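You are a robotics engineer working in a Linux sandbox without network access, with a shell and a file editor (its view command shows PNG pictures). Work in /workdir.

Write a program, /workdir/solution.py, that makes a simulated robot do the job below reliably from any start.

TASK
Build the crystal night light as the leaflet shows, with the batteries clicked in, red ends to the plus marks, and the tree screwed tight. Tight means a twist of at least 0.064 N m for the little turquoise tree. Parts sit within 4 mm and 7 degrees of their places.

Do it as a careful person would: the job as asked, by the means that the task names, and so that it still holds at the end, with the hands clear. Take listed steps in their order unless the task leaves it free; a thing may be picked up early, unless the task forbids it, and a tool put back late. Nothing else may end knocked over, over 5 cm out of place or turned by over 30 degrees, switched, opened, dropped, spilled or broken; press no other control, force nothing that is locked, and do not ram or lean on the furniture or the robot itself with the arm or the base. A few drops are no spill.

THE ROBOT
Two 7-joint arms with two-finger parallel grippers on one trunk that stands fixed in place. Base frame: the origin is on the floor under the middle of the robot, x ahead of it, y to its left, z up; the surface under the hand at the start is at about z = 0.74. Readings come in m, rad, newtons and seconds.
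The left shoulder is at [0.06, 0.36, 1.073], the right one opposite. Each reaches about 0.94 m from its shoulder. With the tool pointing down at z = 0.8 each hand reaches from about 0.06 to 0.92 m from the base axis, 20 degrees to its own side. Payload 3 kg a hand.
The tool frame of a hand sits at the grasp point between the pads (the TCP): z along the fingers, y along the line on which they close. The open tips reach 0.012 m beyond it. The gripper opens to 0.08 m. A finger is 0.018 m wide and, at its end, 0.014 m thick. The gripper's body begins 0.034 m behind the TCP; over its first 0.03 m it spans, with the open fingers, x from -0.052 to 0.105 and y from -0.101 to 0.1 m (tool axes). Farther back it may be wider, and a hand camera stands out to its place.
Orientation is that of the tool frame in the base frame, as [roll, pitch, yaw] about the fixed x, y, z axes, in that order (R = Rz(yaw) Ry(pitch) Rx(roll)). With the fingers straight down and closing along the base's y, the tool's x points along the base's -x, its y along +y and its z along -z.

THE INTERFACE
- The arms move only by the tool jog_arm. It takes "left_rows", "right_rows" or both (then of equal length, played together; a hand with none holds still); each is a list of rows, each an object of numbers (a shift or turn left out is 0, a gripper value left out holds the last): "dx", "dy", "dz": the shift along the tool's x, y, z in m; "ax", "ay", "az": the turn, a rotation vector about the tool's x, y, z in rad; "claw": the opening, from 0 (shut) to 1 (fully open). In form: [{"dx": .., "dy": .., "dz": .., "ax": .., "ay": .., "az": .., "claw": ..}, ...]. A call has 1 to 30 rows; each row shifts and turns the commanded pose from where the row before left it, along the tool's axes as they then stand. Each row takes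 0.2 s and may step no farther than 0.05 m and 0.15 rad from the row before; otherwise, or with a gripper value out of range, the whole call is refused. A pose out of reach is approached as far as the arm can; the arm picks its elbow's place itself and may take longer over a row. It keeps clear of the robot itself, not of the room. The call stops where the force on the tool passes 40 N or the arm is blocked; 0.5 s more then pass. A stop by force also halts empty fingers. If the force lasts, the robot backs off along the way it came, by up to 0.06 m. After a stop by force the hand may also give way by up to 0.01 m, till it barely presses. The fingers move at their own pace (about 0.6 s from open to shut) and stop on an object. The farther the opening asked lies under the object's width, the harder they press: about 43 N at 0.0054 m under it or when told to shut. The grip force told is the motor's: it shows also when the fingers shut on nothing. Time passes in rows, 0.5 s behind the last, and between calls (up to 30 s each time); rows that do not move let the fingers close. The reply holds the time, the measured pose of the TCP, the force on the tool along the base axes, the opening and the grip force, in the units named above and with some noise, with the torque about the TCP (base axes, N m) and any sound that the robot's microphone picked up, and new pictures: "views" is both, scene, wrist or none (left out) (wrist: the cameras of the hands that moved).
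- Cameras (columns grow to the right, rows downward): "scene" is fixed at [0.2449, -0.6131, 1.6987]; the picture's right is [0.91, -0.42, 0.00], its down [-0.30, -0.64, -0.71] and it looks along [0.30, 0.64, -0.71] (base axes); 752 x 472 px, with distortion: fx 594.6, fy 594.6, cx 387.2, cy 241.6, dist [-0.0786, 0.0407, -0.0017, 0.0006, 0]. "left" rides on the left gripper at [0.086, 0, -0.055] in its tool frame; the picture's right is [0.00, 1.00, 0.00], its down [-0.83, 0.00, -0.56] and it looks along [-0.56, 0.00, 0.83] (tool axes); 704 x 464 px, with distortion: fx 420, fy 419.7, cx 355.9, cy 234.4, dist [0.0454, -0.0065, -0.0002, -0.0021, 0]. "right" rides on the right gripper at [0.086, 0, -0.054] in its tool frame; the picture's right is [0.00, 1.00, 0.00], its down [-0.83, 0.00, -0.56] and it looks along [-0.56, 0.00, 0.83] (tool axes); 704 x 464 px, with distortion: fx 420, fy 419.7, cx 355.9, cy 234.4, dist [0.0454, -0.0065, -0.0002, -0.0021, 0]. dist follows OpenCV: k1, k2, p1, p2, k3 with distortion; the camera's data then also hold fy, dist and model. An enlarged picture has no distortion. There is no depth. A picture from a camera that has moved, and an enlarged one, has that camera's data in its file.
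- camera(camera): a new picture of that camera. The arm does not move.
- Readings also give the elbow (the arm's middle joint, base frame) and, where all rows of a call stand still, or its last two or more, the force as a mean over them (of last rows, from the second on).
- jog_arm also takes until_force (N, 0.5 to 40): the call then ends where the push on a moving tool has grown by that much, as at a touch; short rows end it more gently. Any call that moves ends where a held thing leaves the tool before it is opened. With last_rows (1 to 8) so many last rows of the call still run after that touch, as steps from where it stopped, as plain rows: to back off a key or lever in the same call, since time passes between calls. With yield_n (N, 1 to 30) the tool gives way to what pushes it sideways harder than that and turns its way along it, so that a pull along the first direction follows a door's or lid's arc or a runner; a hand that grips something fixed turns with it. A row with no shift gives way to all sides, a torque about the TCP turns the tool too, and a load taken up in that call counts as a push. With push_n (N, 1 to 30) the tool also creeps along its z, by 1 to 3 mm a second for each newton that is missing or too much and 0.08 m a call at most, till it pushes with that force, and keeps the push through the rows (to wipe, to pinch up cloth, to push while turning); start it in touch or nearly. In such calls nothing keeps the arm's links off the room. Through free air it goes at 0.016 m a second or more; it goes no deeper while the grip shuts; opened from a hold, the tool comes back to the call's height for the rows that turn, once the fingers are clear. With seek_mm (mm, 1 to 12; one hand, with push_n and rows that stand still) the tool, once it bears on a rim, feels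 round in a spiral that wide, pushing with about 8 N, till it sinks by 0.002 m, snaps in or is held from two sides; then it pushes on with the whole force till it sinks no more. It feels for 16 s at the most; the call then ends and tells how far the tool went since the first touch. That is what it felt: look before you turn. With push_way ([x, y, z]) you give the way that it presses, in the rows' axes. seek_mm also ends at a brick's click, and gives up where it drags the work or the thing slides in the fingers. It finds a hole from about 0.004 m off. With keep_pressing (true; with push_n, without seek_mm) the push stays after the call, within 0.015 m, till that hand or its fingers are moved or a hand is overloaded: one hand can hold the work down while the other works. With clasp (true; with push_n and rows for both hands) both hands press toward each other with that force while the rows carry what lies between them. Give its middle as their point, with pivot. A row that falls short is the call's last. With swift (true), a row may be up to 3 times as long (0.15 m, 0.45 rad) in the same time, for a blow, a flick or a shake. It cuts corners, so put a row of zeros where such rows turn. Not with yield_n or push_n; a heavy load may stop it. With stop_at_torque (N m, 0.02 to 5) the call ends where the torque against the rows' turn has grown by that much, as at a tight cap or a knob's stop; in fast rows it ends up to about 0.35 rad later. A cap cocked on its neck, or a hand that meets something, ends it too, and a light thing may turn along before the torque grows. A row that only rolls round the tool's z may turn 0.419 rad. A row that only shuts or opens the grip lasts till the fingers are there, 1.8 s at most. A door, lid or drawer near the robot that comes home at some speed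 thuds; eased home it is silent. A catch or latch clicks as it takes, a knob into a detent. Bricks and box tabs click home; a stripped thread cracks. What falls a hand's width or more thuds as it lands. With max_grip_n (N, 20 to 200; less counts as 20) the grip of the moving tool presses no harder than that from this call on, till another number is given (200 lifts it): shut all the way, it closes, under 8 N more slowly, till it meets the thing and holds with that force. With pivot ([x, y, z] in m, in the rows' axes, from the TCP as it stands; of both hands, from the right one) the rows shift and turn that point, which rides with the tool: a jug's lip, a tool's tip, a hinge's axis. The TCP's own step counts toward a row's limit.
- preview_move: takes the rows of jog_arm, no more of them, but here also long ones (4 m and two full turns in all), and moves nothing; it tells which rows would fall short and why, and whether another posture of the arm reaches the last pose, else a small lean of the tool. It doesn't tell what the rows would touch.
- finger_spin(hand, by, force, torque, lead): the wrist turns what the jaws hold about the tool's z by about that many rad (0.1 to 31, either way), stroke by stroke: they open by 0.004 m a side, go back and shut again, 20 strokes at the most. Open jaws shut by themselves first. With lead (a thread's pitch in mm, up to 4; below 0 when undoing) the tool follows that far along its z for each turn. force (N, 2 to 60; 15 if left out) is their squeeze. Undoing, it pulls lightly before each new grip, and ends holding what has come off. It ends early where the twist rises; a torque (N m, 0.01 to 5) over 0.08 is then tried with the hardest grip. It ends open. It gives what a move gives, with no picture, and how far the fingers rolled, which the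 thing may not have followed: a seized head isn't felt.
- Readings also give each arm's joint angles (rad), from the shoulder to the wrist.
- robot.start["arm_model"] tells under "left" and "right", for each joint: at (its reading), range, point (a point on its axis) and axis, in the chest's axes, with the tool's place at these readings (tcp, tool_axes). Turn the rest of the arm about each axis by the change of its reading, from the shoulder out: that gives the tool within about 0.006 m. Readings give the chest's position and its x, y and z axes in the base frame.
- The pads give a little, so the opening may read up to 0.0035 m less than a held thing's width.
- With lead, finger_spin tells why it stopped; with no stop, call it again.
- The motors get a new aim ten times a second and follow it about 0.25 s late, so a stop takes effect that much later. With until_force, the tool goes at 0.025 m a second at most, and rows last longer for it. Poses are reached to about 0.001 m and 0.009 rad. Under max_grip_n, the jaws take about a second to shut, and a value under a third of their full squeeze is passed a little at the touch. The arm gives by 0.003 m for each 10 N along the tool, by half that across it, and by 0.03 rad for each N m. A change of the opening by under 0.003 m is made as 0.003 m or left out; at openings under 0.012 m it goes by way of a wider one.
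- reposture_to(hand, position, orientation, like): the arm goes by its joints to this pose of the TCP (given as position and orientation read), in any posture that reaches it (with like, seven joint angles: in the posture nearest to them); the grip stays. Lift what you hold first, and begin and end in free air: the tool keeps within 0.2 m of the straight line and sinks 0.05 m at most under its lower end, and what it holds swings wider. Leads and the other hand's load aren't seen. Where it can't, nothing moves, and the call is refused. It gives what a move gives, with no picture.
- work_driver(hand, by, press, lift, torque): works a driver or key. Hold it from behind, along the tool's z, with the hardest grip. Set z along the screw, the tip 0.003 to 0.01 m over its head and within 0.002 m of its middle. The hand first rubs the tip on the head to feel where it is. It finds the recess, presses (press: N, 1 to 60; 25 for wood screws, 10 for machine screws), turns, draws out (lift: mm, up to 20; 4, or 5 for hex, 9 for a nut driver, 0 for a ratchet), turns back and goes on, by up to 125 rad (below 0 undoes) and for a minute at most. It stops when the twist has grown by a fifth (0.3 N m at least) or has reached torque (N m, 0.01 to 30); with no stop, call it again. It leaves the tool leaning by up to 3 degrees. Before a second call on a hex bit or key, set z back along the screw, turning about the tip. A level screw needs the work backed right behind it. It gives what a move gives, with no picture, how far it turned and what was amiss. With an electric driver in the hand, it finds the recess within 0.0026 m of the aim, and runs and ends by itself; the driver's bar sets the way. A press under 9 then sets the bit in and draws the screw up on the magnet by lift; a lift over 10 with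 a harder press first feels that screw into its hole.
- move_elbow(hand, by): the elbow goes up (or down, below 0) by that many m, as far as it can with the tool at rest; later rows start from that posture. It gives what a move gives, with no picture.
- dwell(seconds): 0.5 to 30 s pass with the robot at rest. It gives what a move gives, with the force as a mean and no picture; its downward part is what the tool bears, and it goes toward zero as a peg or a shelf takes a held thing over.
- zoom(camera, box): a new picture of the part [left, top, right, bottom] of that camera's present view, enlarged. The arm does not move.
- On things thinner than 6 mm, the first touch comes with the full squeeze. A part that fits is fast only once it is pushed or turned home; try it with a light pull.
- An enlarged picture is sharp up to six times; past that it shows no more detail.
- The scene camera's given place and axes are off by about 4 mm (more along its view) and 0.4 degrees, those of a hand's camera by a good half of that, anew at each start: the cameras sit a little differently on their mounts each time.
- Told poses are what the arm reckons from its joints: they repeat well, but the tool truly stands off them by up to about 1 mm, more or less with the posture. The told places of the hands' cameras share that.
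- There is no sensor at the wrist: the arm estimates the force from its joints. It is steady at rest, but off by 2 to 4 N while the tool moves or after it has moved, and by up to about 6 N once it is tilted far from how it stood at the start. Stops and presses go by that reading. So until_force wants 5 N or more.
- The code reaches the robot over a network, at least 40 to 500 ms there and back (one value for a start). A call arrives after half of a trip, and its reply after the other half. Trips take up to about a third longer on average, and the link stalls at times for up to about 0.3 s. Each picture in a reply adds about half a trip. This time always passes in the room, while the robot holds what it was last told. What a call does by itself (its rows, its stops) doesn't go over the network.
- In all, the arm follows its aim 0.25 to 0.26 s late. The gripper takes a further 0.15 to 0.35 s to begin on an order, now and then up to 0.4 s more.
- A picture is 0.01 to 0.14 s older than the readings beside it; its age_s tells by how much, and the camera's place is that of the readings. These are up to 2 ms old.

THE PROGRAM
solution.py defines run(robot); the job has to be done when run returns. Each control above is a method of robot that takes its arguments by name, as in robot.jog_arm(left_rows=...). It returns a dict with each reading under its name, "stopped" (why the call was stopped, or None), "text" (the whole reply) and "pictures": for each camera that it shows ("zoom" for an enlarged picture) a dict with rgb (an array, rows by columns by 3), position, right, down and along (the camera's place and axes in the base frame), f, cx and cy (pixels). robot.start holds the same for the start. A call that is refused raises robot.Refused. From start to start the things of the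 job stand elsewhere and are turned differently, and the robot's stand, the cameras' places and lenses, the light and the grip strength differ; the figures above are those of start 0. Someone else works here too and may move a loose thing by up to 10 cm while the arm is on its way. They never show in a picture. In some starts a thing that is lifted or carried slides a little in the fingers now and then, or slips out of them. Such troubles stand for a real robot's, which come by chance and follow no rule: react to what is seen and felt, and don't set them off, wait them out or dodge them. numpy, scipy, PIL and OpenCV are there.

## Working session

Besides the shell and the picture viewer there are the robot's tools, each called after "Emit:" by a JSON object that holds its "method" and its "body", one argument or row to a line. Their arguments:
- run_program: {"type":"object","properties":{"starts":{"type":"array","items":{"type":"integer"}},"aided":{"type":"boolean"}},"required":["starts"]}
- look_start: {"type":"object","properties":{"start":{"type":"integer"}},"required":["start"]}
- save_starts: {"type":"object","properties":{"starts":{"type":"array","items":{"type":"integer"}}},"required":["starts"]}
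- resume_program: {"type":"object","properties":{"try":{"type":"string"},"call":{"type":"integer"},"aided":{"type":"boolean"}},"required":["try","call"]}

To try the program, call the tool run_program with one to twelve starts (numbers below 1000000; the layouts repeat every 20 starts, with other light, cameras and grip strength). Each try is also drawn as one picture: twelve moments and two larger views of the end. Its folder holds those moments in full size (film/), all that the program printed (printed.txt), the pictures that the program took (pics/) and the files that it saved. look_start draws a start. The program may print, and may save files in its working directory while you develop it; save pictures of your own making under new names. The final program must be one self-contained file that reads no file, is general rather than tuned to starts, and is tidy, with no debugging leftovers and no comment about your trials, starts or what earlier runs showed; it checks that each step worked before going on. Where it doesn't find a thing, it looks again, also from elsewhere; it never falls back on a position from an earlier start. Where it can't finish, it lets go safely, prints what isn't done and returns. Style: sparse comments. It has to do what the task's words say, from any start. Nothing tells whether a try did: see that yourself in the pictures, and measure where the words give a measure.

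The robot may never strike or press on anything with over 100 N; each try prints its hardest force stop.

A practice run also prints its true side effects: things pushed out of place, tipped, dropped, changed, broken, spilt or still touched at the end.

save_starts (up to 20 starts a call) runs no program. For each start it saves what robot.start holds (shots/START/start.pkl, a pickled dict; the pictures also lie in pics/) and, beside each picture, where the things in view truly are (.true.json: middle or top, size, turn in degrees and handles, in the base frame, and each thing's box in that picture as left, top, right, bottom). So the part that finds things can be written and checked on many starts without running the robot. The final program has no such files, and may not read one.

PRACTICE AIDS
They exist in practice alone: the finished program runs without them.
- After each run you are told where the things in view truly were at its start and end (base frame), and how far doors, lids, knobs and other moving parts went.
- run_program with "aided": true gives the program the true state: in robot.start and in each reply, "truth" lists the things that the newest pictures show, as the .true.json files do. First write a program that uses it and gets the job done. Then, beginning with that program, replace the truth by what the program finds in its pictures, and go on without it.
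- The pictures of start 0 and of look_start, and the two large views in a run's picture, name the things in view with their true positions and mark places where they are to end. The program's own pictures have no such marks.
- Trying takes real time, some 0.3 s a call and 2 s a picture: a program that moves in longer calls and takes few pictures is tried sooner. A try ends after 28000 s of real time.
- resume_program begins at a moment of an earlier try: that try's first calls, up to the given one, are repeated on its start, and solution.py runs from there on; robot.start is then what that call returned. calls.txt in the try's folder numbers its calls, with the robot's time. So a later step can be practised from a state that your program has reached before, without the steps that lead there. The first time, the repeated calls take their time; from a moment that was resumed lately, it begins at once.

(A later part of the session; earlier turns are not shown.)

```bash
cd /workdir && cat src/e_scene.py src/f_plan.py
```

```text
# ---------------------------------------------------------------- finding things

@dataclass(eq=False)
class Thing:
    kind: Kind
    T: np.ndarray
    merit: float = 1.0

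    @property
    def middle(self):
        return carry(self.T, self.kind.middle)

    def boxes(self, grow=0.0):
        return [Box(solid, self.T, grow) for solid in self.kind.solids]


def screens(things):
    """What can hide one thing from a camera: the others, unless they are clear."""
    return [box for thing in things if thing.kind not in (CASE, REST, STAND) for box in thing.boxes()]


def likeness(views, spots, poses, others=(), trust=0):
    """For each pose, the share of the spots in sight that have their colour."""
    poses = np.array(poses)
    hits, seen = np.zeros((2, len(poses)))
    for colour, places in spots:
        points = np.einsum('nij,kj->nki', poses[:, :3, :3], places) + poses[:, None, :3, 3]
        for view in views:
            pixels = view.project(points)
            shown = view.frames(pixels) & pick_pixels(view.clear, pixels)
            for box in others:
                shown &= ~box.hides(points, view.T[:3, 3])
            seen += shown.sum(1)
            hits += (shown & pick_pixels(view.colour(colour), pixels)).sum(1)
    unseen = 0.15 * max(sum(len(places) for _, places in spots), 1)
    return (hits + trust * unseen) / (seen + unseen)


def guesses(views, kind, rest, table, allowed, others):
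    """Poses that put the kind's first spot on a pixel of its colour, and which of them rest on another thing."""
    colour, spots = kind.spots[0]
    offsets = carry(rest, np.vstack([points for _, points in kind.spots])) - carry(rest, spots[0])
    step = np.clip(kind.pitch * MM / np.linalg.norm(offsets[:, :2], axis=1).max() / DEG, 2.5, 20)
    turns = [turn(Z, yaw * DEG) @ rest for yaw in np.arange(*kind.yaws, step)]
    poses, raised = [], []
    for height in kind.heights:
        z = table + height * MM + carry(rest, spots[0])[2]
        places = []
        for view in views:
            points = view.on_plane(np.argwhere(view.colour(colour) & view.clear)[:, ::-1], z)
            points = points[allowed(kind, points, (height - kind.heights[0]) * MM)]
            places.append(points[view.sees(points, others)])
        cells, counts = np.unique(np.round(np.vstack(places)[:, :2] / (kind.pitch * MM)), axis=0, return_counts=True)
        cells = cells[counts >= 0.3 * np.percentile(np.r_[counts, 1], 90)]
        for turned in turns:
            batch = np.tile(turned, (len(cells), 1, 1))
            batch[:, :3, 3] = np.column_stack([cells * kind.pitch * MM, np.full(len(cells), z)]) - turned[:3, :3] @ spots[0]
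            poses.append(batch)
            raised.append(np.full(len(cells), height > kind.heights[0]))
    return np.concatenate(poses), np.concatenate(raised)


def merit(views, kind, T, others, trust=0):
    return likeness(views, kind.spots, [T], others, trust)[0] * agreement(views, kind.shapes, T, 1.5 * MM, others, trust)


def refine(views, kind, T, raised, others, finest=(2, 1.5)):
    reach, raised = max(kind.pitch, 4), raised and (kind is not TREE or 0.5 < lean_of(T) < 2.5)
    play = leeway(reach, 5, 6, 8) if raised else leeway(reach, 0, 0, 8)
    T = fit(views, kind.shapes, T, pose(carry(T, kind.middle)), play, (reach, reach / 2, *finest), others)
    return along(T[:3, 3], T[:3, 2]) if kind.is_round else T


def best_twin(views, kind, T, raised, others, finest=(2, 1.5)):
    """The pose refined, and turned the way round that the views bear out."""
    poses = [refine(views, kind, twin, raised, others, finest) for twin in kind.lookalikes(T)]
    if len(poses) == 1:
        return poses[0]
    shares = [agreement(views, kind.shapes, T, finest[-1] * MM, others) for T in poses]
    shares[0] += 0.1 * bool(kind.marks)
    if kind.marks: log('twins', kind.name, np.array(shares), likeness(views, kind.marks, poses, others))
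    return poses[np.argmax(shares + likeness(views, kind.marks, poses, others))]


def wrong_way_round(view, thing, others=()):
    shares = likeness([view], thing.kind.marks, thing.kind.lookalikes(thing.T), others)
    if thing.kind.marks: log('marks', thing.kind.name, shares)
    return shares.max() > shares[0] + 0.25


def locate(views, kind, table, allowed, others):
    """Whatever looks like this kind, best first."""
    found = []
    size = np.ptp(kind.skin, axis=0).min()
    for rest in kind.rests:
        poses, raised = guesses(views, kind, rest, table, allowed, others)
        scores = likeness(views, kind.spots, poses) - 0.04 * raised
        middles = poses[:, :3, :3] @ kind.middle + poses[:, :3, 3]
        for _ in range(2 * kind.count + 1):
            if scores.max(initial=0) < 0.4:
                break
            best = np.argmax(scores)
            scores[np.linalg.norm(middles - middles[best], axis=1) < max(size, 25 * MM)] = 0
            T = best_twin(views, kind, poses[best], raised[best], others)
            found.append(Thing(kind, T, merit(views, kind, T, others) - 0.04 * raised[best]))
    return sorted((thing for thing in found if allowed(kind, thing.middle[None])[0]), key=lambda thing: -thing.merit)


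def find_border(views, table, lines):
    """Of these parallel lines on the table's level, the first along which the colour changes."""
    lines = lines + table * Z
    steps = []
    for view in views:
        pixels = view.project(lines)
        colours = np.where((view.frames(pixels) & pick_pixels(view.clear, pixels))[..., None],
                           pick_pixels(view.rgb, pixels), np.nan)
        steps.append(np.abs(colours[4:] - colours[:-4]).max(-1))
    rows = [row[np.isfinite(row)] for row in np.hstack(steps)]
    strength = np.array([np.percentile(row, 33) if len(row) > 12 else 0 for row in rows])
    if strength.max() < 6:
        return None
    first = np.argmax(strength > max(5, 0.4 * strength.max()))
    return lines[2 + first + np.argmax(strength[first:first + 5]), 0]


class Scene:
    """The table and what is on it."""

    def __init__(self):
        self.table = 0.74
        self.front, self.left = 0.2, 0.5
        self.fixed = []
        self.loose = []
        self.carrier = None
        self.fitted = []

    @property
    def things(self):
        return self.fixed + self.loose + ([self.carrier] if self.carrier else []) + self.fitted

    def of(self, kind):
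        return [thing for thing in self.loose if thing.kind is kind]

    def lamp(self):
        """The room that the cover and the crystals will take up."""
        base = next(thing for thing in [self.carrier] + self.fitted if thing.kind is BASE)
        return Thing(LAMP, base.T)

    def screens(self, without=None):
        return screens([thing for thing in self.things if thing is not without])

    def obstacles(self, without=None):
        wall = Box(grid((-500, 1500), (10, 300), (0, 2000)), shift(y=self.left))
        return [wall] + [box for thing in self.things if thing is not without for box in thing.boxes()]

    def clearance(self, points, room, boxes):
        """For each set of points, the least spare room from the table and the boxes."""
        spare = (points[..., 2] - self.table - room).min(-1)
        by_axis = np.ascontiguousarray(points.swapaxes(1, 2))
        low, high = by_axis.min(2), by_axis.max(2)
        for box in boxes:
            gaps = np.maximum(box.corners.min(0) - high, low - box.corners.max(0)).max(1)
            near = np.flatnonzero(gaps - np.max(room) < np.minimum(spare, 0.03))
            spare[near] = np.minimum(spare[near], (box.gap(points[near]) - room).min(-1))
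        return spare

    def allowed(self, kind, points, height=0):
        """Whether these points are over the kind's part of the table, with something to rest on at that height."""
        x, y = points[:, 0] - self.front, self.left - points[:, 1]
        inside = (x > -0.01) & (x < 0.6) & (y > -0.01) & (y < (1.1 if kind in (LEAFLET, STAND) else 0.82))
        if height:
            below = points * (1, 1, 0) + (self.table + height) * Z
            tops = [box for thing in self.things for box in thing.boxes()
                    if thing.kind not in (LEAFLET, CASE) and box.corners[:, 2].max() > self.table + height - 7 * MM]
            inside &= np.any([box.gap(below) < 15 * MM for box in tops], 0)
        return inside

    def propped(self, thing):
        """Whether the thing may rest on another one."""
        points = carry(thing.T, thing.kind.skin)
        return any(box.gap(points * (1, 1, 0) + (self.table + MM) * Z).min() < MM
                   for other in self.things if other is not thing and other.kind not in (LEAFLET, BATTERY, CRYSTAL, TREE)
                   and other.kind is not thing.kind for box in other.boxes())

    def find_borders(self, views):
        front = find_border(views, self.table, grid(range(520, 100, -1), range(-100, 450, 10), [0]).reshape(420, -1, 3))
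        left = find_border(views, self.table,
                           grid(range(300, 800, 10), range(400, 800), [0]).reshape(50, -1, 3).swapaxes(0, 1))
        if front is None or left is None:
            raise Trouble("the table's edges are not seen")
        self.front, self.left = front[0], left[1]

    def search(self, views, kind, count, least=0.25):
        """Up to so many things of this kind that take no other thing's place."""
        found = []
        for thing in locate(views, kind, self.table, self.allowed, self.screens()) if count else []:
            core = thing.middle + 0.6 * (carry(thing.T, kind.skin) - thing.middle)
            rivals = [other for other in self.things + found if other.kind is kind]
            if thing.merit > least and len(found) < count and \
                    not any(box.gap(core).min() < 0 for other in rivals for box in other.boxes()):
                found.append(thing)
        return found

    def move_carrier(self, T):
        change = T @ inv(self.carrier.T)
        for thing in [self.carrier] + self.fitted:
            thing.T = rigid(change @ thing.T)

    def gone(self, views, thing):
        """Whether the views show that the thing is no longer in its place."""
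        others = self.screens(thing)
        T = refine(views, thing.kind, thing.T, False, others)
        m = merit(views, thing.kind, T, others, trust=1)
        DBG.setdefault('gone', []).append(f'{thing.kind.name[:3]} {m:.2f}/{apart(T, thing.T) / MM:.0f}')
        return apart(T, thing.T) > 6 * MM or m < 0.22

    def missing(self, kind, load):
        return kind.count - sum(thing.kind.name == kind.name for thing in self.things + [load] if thing)

    def update(self, views, load=None):
        """Finds the loose things anew. What is not seen again stays an obstacle, without merit."""
        earlier, self.loose = self.loose, []
        for kind, least in ((LEAFLET, 0.3), (STAND, 0.45)):
            self.fixed += self.search(views, kind, self.missing(kind, load), least)
        if self.carrier:
            kind, others = self.carrier.kind, self.screens(self.carrier)
            T = refine(views, kind, self.carrier.T, False, others)
            if merit(views, kind, T, others) < 0.35:
                rivals = locate(views, kind, self.table, self.allowed, screens(self.fixed))
                T = rivals[0].T if rivals and rivals[0].merit > merit(views, kind, T, others) else T
            self.move_carrier(T)
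        else:
            self.carrier = next(iter(self.search(views, BASE, 1, 0.2)), None)
        self.fitted = [thing for thing in self.fitted if thing.kind is not CRYSTAL or not self.gone(views, thing)]
        for kind in (BLOCK, REST, COVER, CASE, BOARD, TREE, BATTERY, CRYSTAL):
            missing = self.missing(kind, load)
            found = self.search(views, kind, missing)
            lost = [Thing(kind, thing.T, 0) for thing in earlier if thing.kind is kind
                    and all(apart(thing.T, other.T) > 12 * MM for other in found)]
            self.loose += (found + lost)[:missing]


# ---------------------------------------------------------------- planning

HOVER = 60 * MM
READY = np.array((0.2, -0.1, 0, 2.0, 0, 1.5, -0.8))
# goals: poses for the thing; rise: how high over them it arrives; slack: how far the fingers open there;
# stroke: how far the hand has to roll there.
Errand = namedtuple('Errand', 'goals rise leans slack stroke', defaults=(0,))
# grasp: the tool in the thing's frame; posture: that of the arm over the thing.
Plan = namedtuple('Plan', 'cost planner thing errand grasp width opening posture')


def grasps(thing, leans):
    """Tool poses that hold the thing, with its width there and their cost."""
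    options = []
    middles = carry(thing.T, [np.array(hold.middle) * MM for hold in thing.kind.holds])
    for hold, middle in zip(thing.kind.holds, middles):
        if middle[2] < middles[:, 2].max() - 9 * MM:
            continue
        for line in np.vstack([hold.lines, np.negative(hold.lines)]) @ thing.T[:3, :3].T:
            for lean in np.array(leans) * DEG if abs(line[2]) < (0.4 if thing.kind is TREE else 0.22) else []:
                z = carry(turn(line, lean), unit(line * line[2] - Z))
                depth = min((hold.reach - 9 * abs(np.sin(lean))) * MM / np.cos(lean) - TIP, -2 * MM)
                tool = pose(middle + depth * z, np.column_stack([np.cross(line, z), line, z]))
                seen_end_on = np.linalg.norm((inv(thing.T) @ tool @ CAMERA)[:2, 3]) < 45 * MM
                options.append((tool, hold.width * MM, hold.cost + 3 * seen_end_on))
    return [np.array([option[k] for option in options]) for k in range(3)]


def raised(poses, height):
    return shift(z=height) @ poses


class Planner:
    """Chooses grasps, postures and ways for one arm that keep clear of the scene and of the other arm."""

    def __init__(self, arm, other, scene):
        self.arm, self.scene, self.chain = arm, scene, arm.chain
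        self.bounds = other.parked_boxes()
        self.shunned = []
        self.chance = np.random.default_rng(0)

    def obstacles(self, without=None):
        return self.scene.obstacles(without) + self.bounds

    def hand_room(self, tools, widths, boxes):
        return self.scene.clearance(hand_points(tools, widths), HAND_ROOM, boxes + [self.chain.column])

    def arm_room(self, q, boxes):
        return np.minimum(self.scene.clearance(self.chain.balls(q), self.chain.ball_radii, boxes), self.chain.own_room(q))

    def crowding(self, tools, widths, boxes):
        """A cost for the hand at these poses and just over them; endless where it does not fit."""
        cost = np.full(len(tools), np.inf)
        fits = self.hand_room(tools, widths, boxes) > -0.3 * MM
        if fits.any():
            room = np.minimum(*[self.hand_room(backed(tools[fits], d), widths[fits], boxes) for d in (9 * MM, HOVER)])
            tilt = np.arccos(np.clip(-tools[fits, 2, 2], -1, 1))
            cost[fits] = np.where(room > 0, 2.5 * np.exp(-room / (3 * MM)) + 2 * tilt, np.inf)
        return cost

    def postures(self, lows, highs, boxes, stroke=0):
        """For pairs of tool poses, the best posture at the high one that goes on to the low one, and its cost."""
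        chain, seeds = self.chain, self.chain.seeds(lows)
        n = seeds.shape[1]
        q, reached = chain.solve(np.repeat(lows, n, 0), seeds.reshape(-1, 7))
        cost, live = np.full(len(q), np.inf), np.flatnonzero(reached)
        if len(live):
            q[live], fine = chain.solve(highs[live // n], q[live])
            stops = [q[live]]
            for roll in (0, stroke) if stroke else (0,):
                stop, reached = chain.solve(lows[live // n] @ turn(Z, roll), stops[-1], as_jogged=True)
                stops, fine = stops + [stop], fine & reached
            room = np.min([self.arm_room(stop, boxes) for stop in stops], 0) - 12 * MM
            effort = np.max([chain.strain(stop) for stop in stops], 0) + 0.5 * np.abs(stops[1] - stops[0]).max(1)
            for shunned in self.shunned:
                effort += 3 * (np.abs(stops[0] - shunned).max(1) < 0.35)
            cost[live] = np.where(fine & (room > 0), effort + 2 * np.exp(-np.abs(room) / 0.015), np.inf)
        cost = cost.reshape(-1, n)
        return q.reshape(-1, n, 7)[np.arange(len(lows)), cost.argmin(1)], cost.min(1)

    def rate(self, tools, highs, widths, boxes, stroke=0):
        """Postures and costs for the hand at these poses."""
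        keys = np.round(np.column_stack([tools[:, :3].reshape(-1, 12), widths]), 4) + 0.0
        _, first, back = np.unique(keys, axis=0, return_index=True, return_inverse=True)
        cost = np.max([self.crowding(tools[first] @ turn(Z, roll), widths[first], boxes)
                       for roll in np.linspace(0, stroke, 7 if stroke else 1)], 0)
        q, fits = np.zeros((len(first), 7)), np.isfinite(cost)
        if fits.any():
            q[fits], extra = self.postures(tools[first[fits]], highs[first[fits]], boxes, stroke)
            cost[fits] += extra
        return q[back.ravel()], cost[back.ravel()]

    def plan(self, thing, errand):
        """The best way to take the thing, so that it can then be set on one of the errand's goals."""
        boxes = self.obstacles(thing)
        tools, widths, cost = grasps(thing, errand.leans)
        if not len(tools) or not errand.goals:
            return None
        tools, widths, cost = np.tile(tools, (2, 1, 1)), np.tile(widths, 2), np.r_[cost, cost + 1.5]
        openings = np.minimum(widths + np.repeat((16 * MM, 5 * MM), len(widths) // 2), 0.08)
        starts, extra = self.rate(tools, backed(tools, HOVER), openings, boxes)
        cost = cost + extra
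        order = np.argsort(cost)[:np.isfinite(cost).sum()]
        best = None
        for batch in np.array_split(order, len(order) // 16 + 1):
            if not len(batch) or best and best.cost < cost[batch[0]] + 1.5:
                break
            i, j = np.array(list(product(batch, range(len(errand.goals))))).T
            held = inv(thing.T) @ tools[i]
            ends = np.array(errand.goals)[j] @ held
            stops, extra = self.rate(ends, raised(ends, errand.rise), widths[i] + errand.slack, boxes, errand.stroke)
            total = cost[i] + extra + 0.15 * np.abs(stops - starts[i]).sum(1)
            k = np.argmin(total)
            if total[k] < (best.cost if best else np.inf):
                best = Plan(total[k], self, thing, errand, held[k], widths[i[k]], openings[i[k]], starts[i[k]])
        return best

    def deliveries(self, load, errand):
        """The goals that the thing in the fingers can be set on, best first, each with the posture over it."""
        if not errand.goals:
            return []
        ends = np.array(errand.goals) @ inv(load.T)
        widths = np.full(len(ends), self.arm.width + errand.slack)
        stops, cost = self.rate(ends, raised(ends, errand.rise), widths, self.obstacles(), errand.stroke)
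        order = np.argsort(cost + 0.15 * np.abs(stops - self.arm.q).sum(1))
        return [(errand.goals[k], stops[k]) for k in order if np.isfinite(cost[k])]

    def free_spots(self, thing, radius, count=4):
        """The roomiest places on the table for the thing, those near it first."""
        scene = self.scene
        spots = grid(range(70, 420, 12), range(-650, -120, 12), [5]) + (scene.front, scene.left, scene.table)
        boxes = [box for other in scene.things + [scene.lamp()] if other is not thing for box in other.boxes()]
        gaps = np.array([box.gap(spots) for box in boxes]) - radius
        heights = [max(box.corners[:, 2].max() - scene.table, np.ptp(thing.kind.skin[:, 2]), 0.04) for box in boxes]
        room = (gaps - 0.4 * (np.array(heights)[:, None] - 0.04)).min(0)
        cramped = np.maximum(0.33 - np.linalg.norm((spots - self.chain.points[0])[:, :2], axis=1), 0)
        score = np.minimum(room, 0.035) - 0.03 * np.linalg.norm(spots - thing.middle, axis=1) - 0.3 * cramped
        score[(gaps.min(0) < 8 * MM) | (spots[:, 0] < scene.front + radius + 0.03)] = -1
        chosen = []
        while len(chosen) < count and score.max() > -1:
            chosen.append(spots[np.argmax(score)] - 5 * MM * Z)
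            score[np.linalg.norm(spots - chosen[-1], axis=1) < 0.07] = -1
        return chosen

    def load_room(self, tools, load, boxes):
        points = carry(load.T, load.kind.skin) @ tools[:, :3, :3].swapaxes(1, 2) + tools[:, None, :3, 3]
        return self.scene.clearance(points, 0, boxes)

    def passable(self, stops, load, boxes, margin):
        """Whether the way through these postures keeps clear; it may be tight near its two ends only."""
        q = np.vstack([np.linspace(a, b, int(np.abs(b - a).max() / 0.03) + 3) for a, b in zip(stops, stops[1:])])
        tools = self.chain.tools(q)
        room = np.minimum(self.hand_room(tools, self.arm.width, boxes), self.arm_room(q, boxes))
        if load:
            room = np.minimum(room, self.load_room(tools, load, boxes))
        way = 0.9 * MM * np.arange(len(q))
        return (room > np.minimum(np.minimum(room[0] + way, room[-1] + way[::-1]), margin) - 2 * MM).all()

    def detours(self, start, goal):
        """Postures to pass between two others: none, then ever higher ones, then ones off to any side."""
        yield []
        between = np.linspace(start, goal, 5)
        tools, levels = self.chain.tools(between), []
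        for height in tools[[0, -1], 2, 3].min() + np.array((0.03, 0.06, 0.1, 0.15, 0.21, 0.28)):
            tools[:, 2, 3] = np.maximum(tools[:, 2, 3], height)
            levels.append(self.chain.solve(tools, between)[0])
            for chosen in ([2], [1], [3], [0], [4], [1, 3], [0, 4], [0, 2, 4], [0, 1, 2, 3, 4]):
                yield list(levels[-1][chosen])
        for k in range(120):
            vias = levels[k % len(levels)][::2] + self.chance.normal(0, [[0.04], [0.25], [0.04]], (3, 7))
            vias[1] += self.chance.random() * (READY - vias[1])
            yield list(np.clip(vias, self.chain.low + 0.06, self.chain.high - 0.06))

    def route(self, goal, load):
        boxes = self.obstacles()
        for margin in (18 * MM, 8 * MM):
            for vias in self.detours(self.arm.q, goal):
                if self.passable([self.arm.q, *vias, goal], load, boxes, margin):
                    return [*vias, goal]
        raise Stuck('there is no clear way')
```

```bash
cd /workdir && sed -n 1,270p src/g_build.py
```

```text
# ---------------------------------------------------------------- the job

# Heights over the seat in mm: where a part arrives, where it can first touch, and from where on it may sit tight.
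# Then the forces that press it home, and how far the fingers open to leave it.
Fitting = namedtuple('Fitting', 'over entry snug pushes slack')
FITTINGS = {
    BATTERY: Fitting(38, 12, 7.5, (14, 20, 26), 0), BOARD: Fitting(35, 7, 2.5, (12,), 12),
    COVER: Fitting(60, 26, 2.5, (12,), 12), CRYSTAL: Fitting(42, 8, 4, (12,), 10),
    TREE: Fitting(45, 10, 6.5, (5,), 12), CASE: Fitting(150, 50, 3, (8,), 12),
}
STEPS = [BATTERY] * 3 + [BOARD, COVER] + [CRYSTAL] * 4 + [TREE, CASE]
SLIGHT_LEANS = (0, -10, 10, -20, 20)
STEEP_LEANS = (-55, -48, -40, -32, -24, 24, 32, 40, 48, 55)
STROKE = 1.6
HELP = 3.5


def spun(T, order):
    return [T @ turn(Z, 2 * np.pi * k / order) for k in range(order)]


def camera_over(x, y, z, pitch):
    """The tool pose for a camera at this place, looking down and so many degrees ahead."""
    return shift(x, y, z) @ turn(Y, (34.2 - pitch) * DEG) @ DOWN @ pose(-CAMERA[:3, 3])


class Builder:
    def __init__(self, robot):
        self.robot = robot
        self.scene = Scene()
        left, right = Arm(robot, 'left'), Arm(robot, 'right')
        self.main, self.helper = Planner(left, right, self.scene), Planner(right, left, self.scene)
        self.planner, self.arm = self.main, left
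        self.load = None
        self.load_width = 0.0
        self.aim = self.arm.q
        self.hover = 0.0
        self.clearings = 0

    # ---- moving and looking

    def carried(self):
        return Thing(self.load.kind, self.arm.T @ self.load.T)

    def travel(self, q):
        self.aim, self.hover = q, 0.0
        for stop in self.planner.route(q, self.load):
            self.arm.swing(stop)
            self.check_grip()
        self.hover = self.arm.T[2, 3]

    def use(self, planner):
        """Hands the work over to this planner's arm."""
        if planner is not self.planner:
            self.travel(self.arm.parked)
            self.planner, self.arm, self.hover = planner, planner.arm, 0.0
        if not self.arm.calibrated:
            self.calibrate(self.overview([(0.13, 0.5, 0.42, 10)]))

    def visit(self, tools):
        """Goes to the first of these poses that can be had with room to spare."""
        tools, boxes = np.array(tools), self.planner.obstacles()
        q, cost = self.planner.postures(tools, tools, boxes)
        good = (cost < 4) & (self.planner.hand_room(tools, self.arm.width, boxes) > 15 * MM)
        if self.load:
            good &= self.planner.load_room(tools, self.load, boxes) > 20 * MM
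        if good.any():
            self.travel(q[np.argmax(good)])
        return good.any()

    def overview(self, stations):
        scene, views = self.scene, []
        corner = np.array([scene.front, scene.left, scene.table])
        for ahead, aside, height, pitch in stations:
            if self.visit([camera_over(*corner + (ahead + d, -aside, height), pitch - 150 * min(d, 0))
                           for d in (0, 0.04, -0.04, -0.08, -0.12)]):
                view = self.arm.look(screens([self.carried()]) if self.load else [])
                pixels = view.project(grid(range(50, 400, 8), range(-600, -30, 8), [0]) + corner)
                pixels = pixels[view.frames(pixels) & pick_pixels(view.clear, pixels)]
                grey = np.median(pick_pixels(view.rgb, pixels), 0)
                view.balance(grey)
                self.arm.grey = self.arm.grey * grey / grey.mean()
                views.append(view)
        return views

    def survey(self, elsewhere=0):
        stations = np.array([(0.13, 0.24, 0.48, 12), (0.3, 0.2, 0.48, 18), (0.27, 0.52, 0.48, 12), (0.13, 0.58, 0.48, 12)])
        stations += np.array([(0, 0, 0, 0), (0.06, 0.07, -0.06, -8), (-0.03, -0.04, 0.05, 0)])[elsewhere % 3]
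        if abs(self.arm.T[1, 3] - self.scene.left) > 0.4:
            stations = stations[::-1]
        views = self.overview(stations)
        self.scene.update(views, self.load)
        return views

    def calibrate(self, far_views):
        """Finds how the camera truly sits on the hand, from views of the base or its cover."""
        base, views = self.scene.carrier, list(far_views)
        shapes = base.kind.shapes
        for distance, yaw, lean in ((0.17, 0, -22), (0.15, 70, 0), (0.15, -70, 0), (0.24, 0, 20)):
            aims = [pose(base.middle) @ turn(Z, yaw * k * DEG) @ turn(Y, lean * k * DEG) @ DOWN
                    @ pose(-CAMERA[:3, 3] - (distance + d) * CAMERA[:3, 2]) for d in (0, 0.06) for k in (1, 0.7, 0.4)]
            if self.visit(aims):
                views.append(self.arm.look())
        play = np.r_[leeway(2.5, 3, 0.3, 0.3), leeway(4, 0, 0, 3)]
        others = self.scene.screens(base)

        def placed(a):
            for view in views:
                view.T = view.tool @ CAMERA @ nudge(a[:6] * play[:6])
            return base.T @ nudge(a[6:] * play[6:])

        def errors(a):
            T = placed(a)
            return np.concatenate([misfit(view, edges, T)[edges.found] for view, edges in sets])

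        amount = np.zeros(12)
        for reach in np.array((7, 5, 3, 2, 1.2, 0.8)) * MM:
            T = placed(amount)
            sets = [(view, find_edges(view, shapes, T, reach, others)) for view in views]
            amount = settle(errors, amount, reach)
        T = placed(amount)
        close = [agreement([view], shapes, T, 0.8 * MM, others) for view in views[len(far_views):]]
        log('calibration', amount * play / MM, np.array(close))
        if sum(share > 0.45 for share in close) < max(len(close) - 1, 2):
            raise Trouble(f'the views of the {base.kind.name} disagree')
        self.arm.mount, self.arm.calibrated = CAMERA @ nudge(amount[:6] * play[:6]), True
        self.scene.move_carrier(T)

    def prepare(self, elsewhere):
        self.helper.arm.swing(self.helper.arm.parked)
        self.scene.find_borders(self.overview([(0.17, 0.18, 0.47, 0), (0.3, 0.16, 0.47, 15)]))
        views = self.survey(elsewhere)
        if not self.scene.carrier:
            raise Trouble('the base is not seen')
        self.calibrate(views)
        self.scene.fixed, self.scene.loose = [], []
        self.scene.update(views)
        self.scene.find_borders(views)

    def inspect(self, views, thing, anew=False):
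        """Corrects a loose thing's pose from close views; anew, also which way round it lies."""
        kind, others, propped = thing.kind, self.scene.screens(thing), self.scene.propped(thing)
        T = (best_twin if anew else refine)(views, kind, thing.T, propped, others, (1.5, 0.8, 0.6))
        share = agreement(views, kind.shapes, T, 0.5 * MM, others)
        log('inspect', kind.name, propped, np.array([share]), change(thing, T))
        if share < 0.35:
            thing.merit = 0
            raise Trouble(f'the {kind.name} is not where it was')
        thing.T = T

    def glance(self):
        """Looks whether everything is still in its place, and surveys the table if not."""
        scene = self.scene
        views = self.overview([(0.19, 0.34, 0.5, 6)])
        things = [scene.carrier] + scene.loose + [thing for thing in scene.fitted if thing.kind is CRYSTAL]
        DBG['gone'] = []
        changed = not views or any([thing.merit and scene.gone(views, thing) for thing in things])
        log('glance', changed, *[g for g in DBG['gone'] if changed or float(g[4:8]) < 0.45 or int(g[9:]) > 2])
        if changed:
            self.survey()

    def check_carrier(self, view, slack, least):
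        carrier = self.scene.carrier
        others = self.scene.screens(carrier) + (screens([self.carried()]) if self.load else [])
        T = fit([view], carrier.kind.shapes, carrier.T, carrier.T, leeway(slack, 0, 0, slack),
                (2 * slack, slack, 1, 0.6), others)
        share = agreement([view], carrier.kind.shapes, T, MM, others)
        log('carrier', round(share, 2), change(carrier, T))
        if share < least or wrong_way_round(view, Thing(carrier.kind, T), others):
            raise Trouble(f'the {carrier.kind.name} is not where it was')
        self.scene.move_carrier(T)

    def slipped(self):
        return self.load and self.arm.width < self.load_width - 6 * MM

    def check_grip(self):
        if self.slipped():
            name, self.load = self.load.kind.name, None
            raise Trouble(f'the {name} slipped out of the fingers')

    def measure_load(self, view):
        """Measures how the thing lies in the fingers, also after a slide. Tells whether it is seen there."""
        self.check_grip()
        load, tool = self.load, self.arm.T
        play = np.array([3 * MM, 0.5 * MM, 1.5 * MM, 0.5 * DEG, 4 * DEG, 1.5 * DEG])
        best, share = None, 0
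        for sag, swing in product((0, 6 * MM, 12 * MM), np.array((0, -12, 12, -26, 26)) * DEG):
            start = raised(tool @ turn(Y, swing) @ load.T, -sag)
            T = fit([view], load.kind.shapes, start, tool, play, (6, 3, 1.5, 0.8, 0.6))
            found = agreement([view], load.kind.shapes, T, MM)
            if found > share + 0.05:
                best, share = T, found
            if share > 0.75:
                break
        log('load', load.kind.name, round(share, 2), step_of(inv(tool) @ (tool @ load.T if best is None else best) @ inv(load.T)) / leeway(1, 1, 1, 1), (sag, swing) if sag or swing else '')
        if share > 0.4:
            load.T = inv(tool) @ best
        return share > 0.4

    def check_load(self, view):
        if not self.measure_load(view) or wrong_way_round(view, self.carried()):
            raise Misfit(f'the {self.load.kind.name} is not in the fingers as it was taken')

    # ---- what to move where

    def due(self):
        done = [thing.kind.name for thing in self.scene.fitted + [self.scene.carrier]]
        return next((kind for k, kind in enumerate(STEPS) if done.count(kind.name) <= STEPS[:k].count(kind)), None)

    def seats(self, kind):
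        """The free seats for this kind, on the base or the cover."""
        if kind is BATTERY:
            seats = [along((0, y * MM, BATTERY_SEAT * MM), X) @ turn(Z, roll * DEG) for y in BAYS for roll in (0, -10, 10)]
        elif kind is CRYSTAL:
            seats = [T for x, y in SOCKETS for T in spun(flat(np.array((x, y, COVER_TOP - SOCKET_DEPTH)) * MM, np.pi / 2), 6)]
        else:
            height, order = {BOARD: (BOARD_SEAT, 1), COVER: (PLINTH, 4), TREE: (BOSS_TOP, 24), CASE: (0, 4)}[kind]
            seats = spun(shift(z=height * MM), order)
        seats = [self.scene.carrier.T @ T for T in seats]
        free = [T for T in seats if all(apart(T, other.T) > 10 * MM for other in self.scene.fitted if other.kind is kind)]
        return free[:3] if kind is BATTERY and len(free) == len(seats) else free

    def to_seat(self, thing):
        fitting, lying = FITTINGS[thing.kind], lean_of(thing.T) > 0.5
        special = {TREE: (), CRYSTAL: (-24, -32, -40)} if lying else {TREE: (0,)}
        leans = special.get(thing.kind, SLIGHT_LEANS)
        return Errand(self.seats(thing.kind), fitting.over * MM, leans, fitting.slack * MM, STROKE * (thing.kind is TREE))

    def to_table(self, thing):
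        """Errands that leave the thing in a roomy place, standing rather than lying."""
        for rest in thing.kind.rests:
            middle = carry(rest, thing.kind.middle) * (1, 1, 0)
            radius = np.linalg.norm((carry(rest, thing.kind.skin) - middle)[:, :2], axis=1).max()
            goals = [T @ pose(-middle) @ rest for spot in self.main.free_spots(thing, radius) for T in spun(pose(spot), 12)]
            tipping = abs(lean_of(rest) - lean_of(thing.T)) > 0.5
            yield Errand(goals, 45 * MM, STEEP_LEANS if tipping else SLIGHT_LEANS + (-32, 32), 12 * MM)

    def best_plan(self, moves):
        """The cheapest plan for any of these things and errands. The helper steps in only where that pays."""
        plans = [plan for move in moves if (plan := self.main.plan(*move))]
        if all(plan.cost > HELP + 2 for plan in plans):
            plans += [plan._replace(cost=plan.cost + HELP) for move in moves if (plan := self.helper.plan(*move))]
        return min(plans, key=lambda plan: plan.cost, default=None)

    def handy(self, thing):
        """Whether the job could go on with the thing lying like this."""
        self.scene.loose.append(thing)
        if thing.kind is self.due():
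            better = [errand for errand, rest in zip(self.to_table(thing), thing.kind.rests)
                      if lean_of(rest) < lean_of(thing.T) - 0.5]
            moves = [(thing, errand) for errand in [self.to_seat(thing), *better]]
        else:
            moves = [(part, errand) for part in self.scene.of(self.due())
                     for errand in [self.to_seat(part), *self.to_table(part)]]
        possible = any(planner.plan(*move) for planner in (self.main, self.helper) for move in moves)
        self.scene.loose.remove(thing)
        return possible

    def aside(self, things):
        """A plan that moves one of these things to a roomy place."""
        rounds = zip(*[[(thing, errand) for errand in self.to_table(thing)] for thing in things])
        return next(filter(None, map(self.best_plan, rounds)), None)

    def clear_lamp(self):
        """A plan for a part that would be hard to get at once the lamp stands tall beside it."""
        scene, lamp = self.scene, self.scene.lamp()
        for thing in scene.of(TREE) + scene.of(CRYSTAL):
            if thing.merit and apart(pose(thing.middle), lamp.T) < 0.19:
```

```bash
cd /workdir && sed -n 270,530p src/g_build.py; cat src/w_debug.py tmp/x_all.py mk.py sub.py
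```

```text
            if thing.merit and apart(pose(thing.middle), lamp.T) < 0.19:
                scene.fixed.append(lamp)
                later = self.aside([thing])
                scene.fixed.remove(lamp)
                now = (not later or later.cost > 7) and self.aside([thing])
                if now and (not later or later.cost > now.cost + 2):
                    return now
        return None

    def choose(self, kind):
        """A plan for the part that is due, or else for one that is in the way."""
        def for_itself():
            return self.best_plan([(thing, self.to_seat(thing)) for thing in wanted]) or self.aside(wanted)

        if kind is COVER and self.clearings < 3 and (plan := self.clear_lamp()):
            self.clearings += 1
            return plan
        wanted = [thing for thing in self.scene.of(kind) if thing.merit]
        if not wanted:
            raise Trouble(f'no {kind.name} is seen')
        plan = for_itself()
        neighbours = [other for other in self.scene.loose if other.kind.holds and other.merit and other not in wanted]
        neighbours.sort(key=lambda other: min(box.gap(thing.middle) for thing in wanted for box in other.boxes()))
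        for other in [] if plan else neighbours[:4]:
            self.scene.loose.remove(other)
            freed = for_itself()
            self.scene.loose.append(other)
            plan = freed and self.aside([other])
            if plan:
                break
        if not plan:
            raise Trouble(f'the hands cannot get at the {kind.name}')
        return plan

    # ---- handling

    def take(self, plan):
        self.use(plan.planner)
        arm, thing = self.arm, plan.thing
        for attempt in range(3):
            log('== take', thing.kind.name + '_R' * (arm.hand == 'right'), round(plan.cost, 1), thing.middle / MM, 'lean', round(180 - lean_of(thing.T @ plan.grasp) / DEG), plan.width, plan.opening)
            self.travel(plan.posture)
            arm.open(plan.opening)
            views, expected = [arm.look()], thing.T
            self.inspect(views, thing, anew=attempt == 0)
            if apart(thing.T, expected) < 2.5 * MM and angle_between(thing.T, expected) < 4 * DEG:
                break
            plan = self.planner.plan(thing, plan.errand)
            if not plan:
                raise Trouble(f'the hand cannot get at the {thing.kind.name}')
        else:
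            raise Trouble(f'the {thing.kind.name} does not keep its place')
        arm.reach(backed(thing.T @ plan.grasp, 27 * MM), stride=6 * MM)
        self.inspect(views + [arm.look()], thing)
        grasp = thing.T @ plan.grasp
        arm.glide(backed(grasp, 16 * MM), 3 * MM, until_force=9)
        arm.glide(grasp, 2.5 * MM, until_force=9)
        if apart(arm.T, grasp) > 2.5 * MM:
            raise Trouble(f'the fingers did not get down to the {thing.kind.name}')
        arm.shut(thing.kind.squeeze)
        if not -5.5 * MM < arm.width - plan.width < 3 * MM:
            arm.open(plan.opening)
            raise Trouble(f'the fingers missed the {thing.kind.name}')
        held = inv(arm.T) @ thing.T
        held[1, 3] -= carry(held, plan.grasp[:3, 3])[1]
        self.load, self.load_width = Thing(thing.kind, held), arm.width
        self.scene.loose.remove(thing)
        arm.glide(raised(arm.T, 15 * MM), 4 * MM)
        self.check_grip()
        arm.reach(raised(arm.T, 25 * MM), 3 * MM)
        self.check_load(arm.look())

    def let_go(self, slack):
        arm = self.arm
        arm.open(arm.width + max(slack, 4.5 * MM))
        thing, self.load = self.carried(), None
        clear = backed(arm.T, HOVER)
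        arm.glide(backed(arm.T, 20 * MM), 4 * MM)
        arm.reach(clear, 3 * MM)
        return thing

    def set_down(self, goal):
        arm = self.arm
        self.measure_load(arm.look())
        home = goal @ inv(self.load.T)
        arm.reach(raised(home, 30 * MM), 3 * MM, stride=5 * MM, until_force=12)
        arm.glide(raised(home, -3 * MM), 1.2 * MM, until_force=6)
        self.check_grip()
        thing = self.let_go(12 * MM)
        thing.T = goal
        self.scene.loose.append(thing)
        self.inspect([arm.look()], thing)

    def line_up(self, place):
        """Brings the load right over its place on the carrier, by sight of both. Tells the tool's pose there."""
        arm, scene, fitting = self.arm, self.scene, FITTINGS[self.load.kind]
        for height, slack, least in ((fitting.over, 3, 0.4), (fitting.entry + 8, 1, 0.2)):
            arm.reach(raised(scene.carrier.T @ place @ inv(self.load.T), height * MM), stride=8 * MM)
            view = arm.look()
            self.check_load(view)
            self.check_carrier(view, slack, least)
            home = scene.carrier.T @ place @ inv(self.load.T)
            if self.planner.hand_room(home[None], arm.width, self.planner.obstacles())[0] < -2 * MM:
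                raise Misfit(f'the {self.load.kind.name} lies badly in the fingers')
        return home

    def insert(self, home):
        """Lowers the load by feel and presses it home. Tells whether it went in."""
        arm, fitting = self.arm, FITTINGS[self.load.kind]
        arm.snapped = False
        for height in (fitting.entry + 5, fitting.entry + 2, -1.5):
            if not arm.glide(raised(home, height * MM), 1.3 * MM, until_force=7):
                break
        log('height', (arm.T[:3, 3] - home[:3, 3]) / MM)
        self.check_grip()
        if arm.T[2, 3] - home[2, 3] > (fitting.entry + 4) * MM:
            return False
        if arm.T[2, 3] - home[2, 3] > fitting.snug * MM:
            arm.push(fitting.pushes[0], seek_mm=3)
        for force in fitting.pushes:
            if arm.snapped or arm.T[2, 3] - home[2, 3] > fitting.snug * MM:
                break
            arm.push(force)
        log('height', (arm.T[:3, 3] - home[:3, 3]) / MM)
        self.check_grip()
        return arm.T[2, 3] - home[2, 3] < fitting.snug * MM

    def click_in(self, battery):
        """Presses the battery down with shut fingers. Tells whether it snapped in or lies as low as it should."""
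        arm, axis = self.arm, battery.T[:3, 2]
        axes = arm.T[:3, :3]
        way = unit(axes[:, 2] - axis * (axis @ axes[:, 2]))
        standoff = 7.16 * MM + np.abs(way @ axes) @ (9 * MM, 14 * MM, TIP)
        arm.shut(40)
        for offset, force in ((0, 22), (0, 30), (-8 * MM, 30), (8 * MM, 30)):
            top = pose(battery.middle + offset * axis - standoff * way, axes)
            arm.reach(raised(top, 15 * MM))
            arm.glide(top, 1.3 * MM, until_force=7)
            arm.push(force)
            proud = (top[:3, 3] - arm.T[:3, 3]) @ way
            log('top', proud / MM)
            arm.glide(raised(arm.T, 20 * MM), 4 * MM)
            if arm.snapped or proud < 1.5 * MM:
                break
        arm.reach(raised(top, 50 * MM), 3 * MM)
        arm.open(0.04)
        return arm.snapped or proud < 1.5 * MM

    def screw_tight(self, seat):
        """Turns the tree, stroke by stroke, until the twist rises at the end of its thread."""
        arm = self.arm
        start = flat(carry(seat, (0, 0, 60.3 * MM)), yaw_of(arm.T @ DOWN)) @ DOWN
        log('upright', step_of(inv(arm.T) @ start) / leeway(1, 1, 1, 1))
        if apart(arm.T, start) > 2 * MM or angle_between(arm.T, start) > 1.5 * DEG:
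            arm.open(arm.width + 12 * MM)
            arm.reach(start, stride=2 * MM, until_force=9)
        rolled = arm.spin(STROKE)
        while not arm.stopped and rolled < 36:
            arm.reach(raised(start, arm.T[2, 3] - start[2, 3]))
            rolled += max(arm.spin(STROKE), 0.5)
        log('rolled', rolled, arm.stopped)
        if rolled < 10 or 'twist' not in (arm.stopped or ''):
            for _ in range(int(min(rolled, 19) / STROKE) + 2):
                arm.open(0.062)
                arm.reach(raised(start, arm.T[2, 3] - start[2, 3]) @ turn(Z, STROKE))
                arm.spin(-STROKE)
            self.let_go(12 * MM)
            raise Trouble('the tree did not screw down')

    def install(self, seat):
        kind, scene = self.load.kind, self.scene
        place = inv(scene.carrier.T) @ seat
        if not any(self.insert(self.line_up(place)) for _ in range(3)):
            raise Misfit(f'the {kind.name} does not go in')
        seat = scene.carrier.T @ place
        if kind is TREE:
            self.screw_tight(seat)
        thing = self.let_go(FITTINGS[kind].slack * MM)
        thing.T = seat
        scene.loose.append(thing)
        if kind is BATTERY and not (self.arm.snapped or self.click_in(thing)):
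            raise Trouble('the battery did not click in')
        view, others = self.arm.look(), scene.screens(thing)
        T = refine([view], kind, seat, False, others, (1.5, 0.8, 0.6))
        share = agreement([view], kind.shapes, T, MM, others)
        log('seated', kind.name, round(share, 2), change(thing, T))
        if share < 0.4 or apart(T, seat) > 4 * MM or wrong_way_round(view, thing, others):
            raise Trouble(f'the {kind.name} is not in its place')
        scene.loose.remove(thing)
        if kind is COVER:
            thing, scene.carrier = scene.carrier, Thing(SET_COVER, T)
        scene.fitted.append(thing)

    def deliver(self, installing=True):
        """Installs the load if it is due and the hand fits there; else sets it on the table."""
        thing = self.carried()
        straight = thing.kind is not TREE or lean_of(self.load.T) > 165 * DEG
        if installing and thing.kind is self.due() and straight:
            for seat, posture in self.planner.deliveries(self.load, self.to_seat(thing)):
                self.travel(posture)
                return self.install(seat)
        for errand in self.to_table(thing):
            ways = self.planner.deliveries(self.load, errand)
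            if ways:
                goal, posture = next((way for way in ways[::2] if self.handy(Thing(thing.kind, way[0]))), ways[-1])
                self.travel(posture)
                return self.set_down(goal)
        raise Trouble(f'there is no place for the {thing.kind.name}')

    # ---- the whole job

    def back_off(self):
        """Draws the hand out of whatever it was doing, up to the height at which it arrived."""
        arm = self.arm
        depth = self.hover - arm.T[2, 3]
        if depth > 5 * MM:
            arm.glide((raised if self.load else backed)(arm.T, depth), 6 * MM)

    def recover(self, trouble, attempt):
        self.back_off()
        if self.slipped():
            self.load = None
        elif isinstance(trouble, Stuck):
            self.planner.shunned.append(self.aim)
        if self.load and isinstance(trouble, Misfit):
            self.deliver(installing=False)
        if self.main.arm.calibrated:
            self.use(self.planner if self.load else self.main)
            self.survey(attempt)
            report(self)

    def build(self):
        trouble, setbacks = None, 0
        for _ in range(MOVES):
            try:
                if trouble:
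                    self.recover(trouble, setbacks)
                    trouble = None
                if not self.main.arm.calibrated:
                    self.prepare(setbacks)
                    report(self)
                if not self.due():
                    return
                if not self.load:
                    self.use(self.main)
                    self.glance()
                    self.take(self.choose(self.due()))
                self.deliver()
            except (Trouble, self.robot.Refused) as error:
                print('Setback:', error)
                trouble, setbacks = error, setbacks + 1
                if setbacks > MOST:
                    return

import pickle, time, re, base64, traceback
np.set_printoptions(precision=1, suppress=True, linewidth=200)
DBG = dict(calls=0, truth={}, n=0, b=None, pics=0)
KINDS = dict(BASE=BASE, BATTERY=BATTERY, BOARD=BOARD, COVER=COVER, CRYSTAL=CRYSTAL, TREE=TREE, CASE=CASE, LEAFLET=LEAFLET, STAND=STAND, BLOCK=BLOCK, REST=REST, SET_COVER=SET_COVER)
KEY = {v: k for k, v in KINDS.items()}
LOG = None
_print = print
def print(*a):
    _print(*a, file=LOG)
    if LOG and a and str(a[0]).startswith('Setback'): _print(DBG['calls'], *a)
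def log(*a): print(f"[{DBG['calls']}]", *[np.array2string(x, precision=2) if isinstance(x, np.ndarray) else x for x in a])
def change(thing, T): return step_of(inv(pose(thing.middle)) @ T @ inv(thing.T) @ pose(thing.middle)) / leeway(1, 1, 1, 1)
def OFFSET(kind): return np.eye(4)
NAMES = {'base': 'weighted lamp base', 'battery': 'blue battery', 'board': 'green lamp board', 'cover': 'lamp cover', 'crystal': 'rose quartz crystal', 'tree': 'little turquoise tree', 'case': 'clear case', 'block': 'crystal block', 'rest': 'battery rest'}
class Spy:
    def __init__(self, robot): self.r = robot; self.start = robot.start; self.Refused = robot.Refused
    def __getattr__(self, name):
        def call(**k):
            if DBG['b'] is not None: CK[DBG['calls']] = dump(DBG['b'])
            DBG['calls'] += 1
            try: r = getattr(self.r, name)(**k)
            except self.r.Refused as e:
                log(name, 'REFUSED', str(e)[:300]); raise
            if r.get('truth'): DBG['truth'] = r['truth']
            if 'left_position' in r:
                H = k.get('hand') or ('right' if 'right_rows' in k else 'left'); A = (DBG['b'].main if H == 'left' else DBG['b'].helper).arm
                r_ = r; r = {**r, **{a.replace(H, 'left'): v for a, v in r.items() if a.startswith(H)}}; k = {a.replace('right', 'left'): v for a, v in k.items()}
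                lines = [l for l in r['text'].split('\n') if l.strip() and not re.match(r'(time_s|left_|right_|chest|truth|picture|stopped|left joint|right joint)', l.strip())]
                opts = ' '.join(f'{a[:5]}={v}' for a, v in k.items() if a not in ('left_rows', 'position', 'orientation', 'like', 'hand', 'push_way'))
                b = DBG['b']; qn = np.array(r['left_joint angles'])
                wall = (b.scene.left + 0.01 - (A.chain.balls(qn[None])[0, :, 1] + A.chain.ball_radii).max()) / MM
                extra = (f'WALL={wall:.0f} ' if wall < 15 else '') + (f"q={','.join(f'{x:.2f}' for x in qn)} way={np.abs(qn - A.q).max():.2f}" if name[:3] == 'rep' else '')
                e = np.linalg.norm(np.diff(A.chain.balls(np.array([qn, A.q]))[:, 2:4].mean(1), axis=0)) / MM
                if name[:3] != 'rep' and e > 35: extra += f'ELBOW={e:.0f} room={wall:.0f} q=' + ','.join(f'{x:.2f}' for x in qn)
                dq = np.abs(np.array(r['left_joint angles']) - k['like']).max() if 'like' in k else 0
                st = re.sub(r'the force on the tool changed.*', 'touch', (r['stopped'] or '').replace('stopped in ', '').replace(' (left hand)', ''))
                print(f"  {DBG['calls']} t={r['time_s']:.1f} {name[:3]} {H[0].upper()}{len(k.get('left_rows', []))} {opts} p={np.array(r['left_position'])/MM} F={np.array(r['left_ft_force'])} w={r['left_width']/MM:.1f} g={r['left_grip_force']:.0f}", f'dq={dq:.2f}' if dq > 0.15 else '', extra, st, ' '.join(lines)[:600])
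                r = r_
            return r
        return call
CK = {}
def dump(b):
    f = lambda t: t and (KEY[t.kind], t.T.tolist(), float(t.merit))
    s = b.scene
    return dict(mount=b.main.arm.mount.tolist(), grey=b.main.arm.grey.tolist(), right=(b.helper.arm.mount.tolist(), b.helper.arm.grey.tolist(), b.helper.arm.calibrated, b.planner is b.helper), front=float(s.front), left=float(s.left), fixed=[f(t) for t in s.fixed], loose=[f(t) for t in s.loose], fitted=[f(t) for t in s.fitted], carrier=f(s.carrier), load=f(b.load), load_width=float(b.load_width))
MOST = 9; MOVES = 45
def restore(b, d):
    b.main.arm.calibrated = d['carrier'] is not None
    f = lambda t: t and Thing(KINDS[t[0]], rigid(np.array(t[1])), t[2])
    s = b.scene
    b.arm.mount, b.arm.grey, s.front, s.left = np.array(d['mount']), np.array(d['grey']), d['front'], d['left']
    s.fixed, s.loose, s.fitted = ([f(t) for t in d[k]] for k in ('fixed', 'loose', 'fitted'))
    if 'right' in d:
        a = b.helper.arm; a.mount, a.grey, a.calibrated = np.array(d['right'][0]), np.array(d['right'][1]), d['right'][2]
        if d['right'][3]: b.planner, b.arm = b.helper, a
    s.carrier, b.load, b.load_width = f(d['carrier']), f(d['load']), d['load_width']
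def report(b, kinds=None):
    for t in b.scene.things:
        if kinds and t.kind.name not in kinds: continue
        tr = [x for x in DBG['truth'] or [] if x['name'] == NAMES.get(t.kind.name)]
        e = ''
        if tr:
            x = min(tr, key=lambda x: np.linalg.norm(t.middle - x['centre']))
            if np.linalg.norm(t.middle - x['centre']) < 0.02: e = f"err {(t.middle - x['centre'])/MM} yaw {x['yaw']} tilt {x['tilt']}"
        print(f"     {t.kind.name} m={t.merit:.2f} {t.middle/MM} yaw {yaw_of(t.T)/DEG:.1f} lean {lean_of(t.T)/DEG:.1f}", e)
_agreement = agreement
def agreement(views, model, T, tolerance, others=(), trust=0):
    a = _agreement(views, model, T, tolerance, others, trust)
    if len(views) <= 2:
        v = views[-1]
        if not hasattr(v, 'name'):
            v.name = f"ov_{DBG['calls']:03d}_{DBG['n']}.jpg"; DBG['n'] += 1; v.marks = {}
        if a >= v.marks.get(id(model), (0,))[0]:
            e = find_edges(v, model, T, 2 * tolerance, others)
            v.marks[id(model)] = (a, v.project(carry(T, e.points)), e.found & (np.abs(misfit(v, e, T)) < tolerance))
        im = np.clip(v.rgb, 0, 255).astype(np.uint8)[..., ::-1].copy()
        for _, ps, ok in v.marks.values():
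            for p, f in zip(ps, ok): cv2.circle(im, tuple(int(c) for c in p * 8), 8, (0, 255, 0) if f else (0, 0, 255), -1, cv2.LINE_AA, 3)
        cv2.imwrite(v.name, im)
    return a
RESUME = None
def begin(robot):
    global LOG
    LOG = open('log.txt', 'w', buffering=1)
    b = Builder(Spy(robot))
    if RESUME: DBG['calls'] = RESUME[0]; restore(b, RESUME[1])
    DBG['b'] = b
    return b
def finish(b):
    CK[DBG['calls']] = dump(b); pickle.dump(CK, open('ck.pkl', 'wb')); LOG.close()

def run(robot):
    b = begin(robot)
    try:
        b.build()
        b.back_off()
        b.use(b.main)
        b.overview([(0.2, 0.34, 0.46, 14)])
        log('END due', b.due() and b.due().name); report(b, [k.name for k in STEPS] + ['base'])
    except Exception:
        print(traceback.format_exc()); _print(traceback.format_exc()[-500:])
    finish(b)
"""mk.py tail.py [run call]: builds solution.py (dev), optionally with the state before the call after `call` of that run."""
import sys, glob, pickle
s = ''.join(open(f).read() for f in sorted(glob.glob('/workdir/src/[a-w]_*.py')))
if len(sys.argv) > 2:
    d = glob.glob(f'/workdir/runs/{sys.argv[2]}*/ck.pkl'); assert len(d) == 1, d
    s = s.replace('RESUME = None', 'RESUME = ' + repr((int(sys.argv[3]), pickle.load(open(d[0], 'rb'))[int(sys.argv[3])])))
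s += open(sys.argv[1]).read()
compile(s, 'solution.py', 'exec'); open('/workdir/solution.py', 'w').write(s)
def sub(f,a,b,n=1):
    f='/workdir/src/'+{'a':'a_geom','b':'b_vision','c':'c_parts','d':'d_arm','e':'e_scene','f':'f_plan','g':'g_build','w':'w_debug'}[f]+'.py'
    s=open(f).read(); assert a in s,(f,a); open(f,'w').write(s.replace(a,b,n))
```

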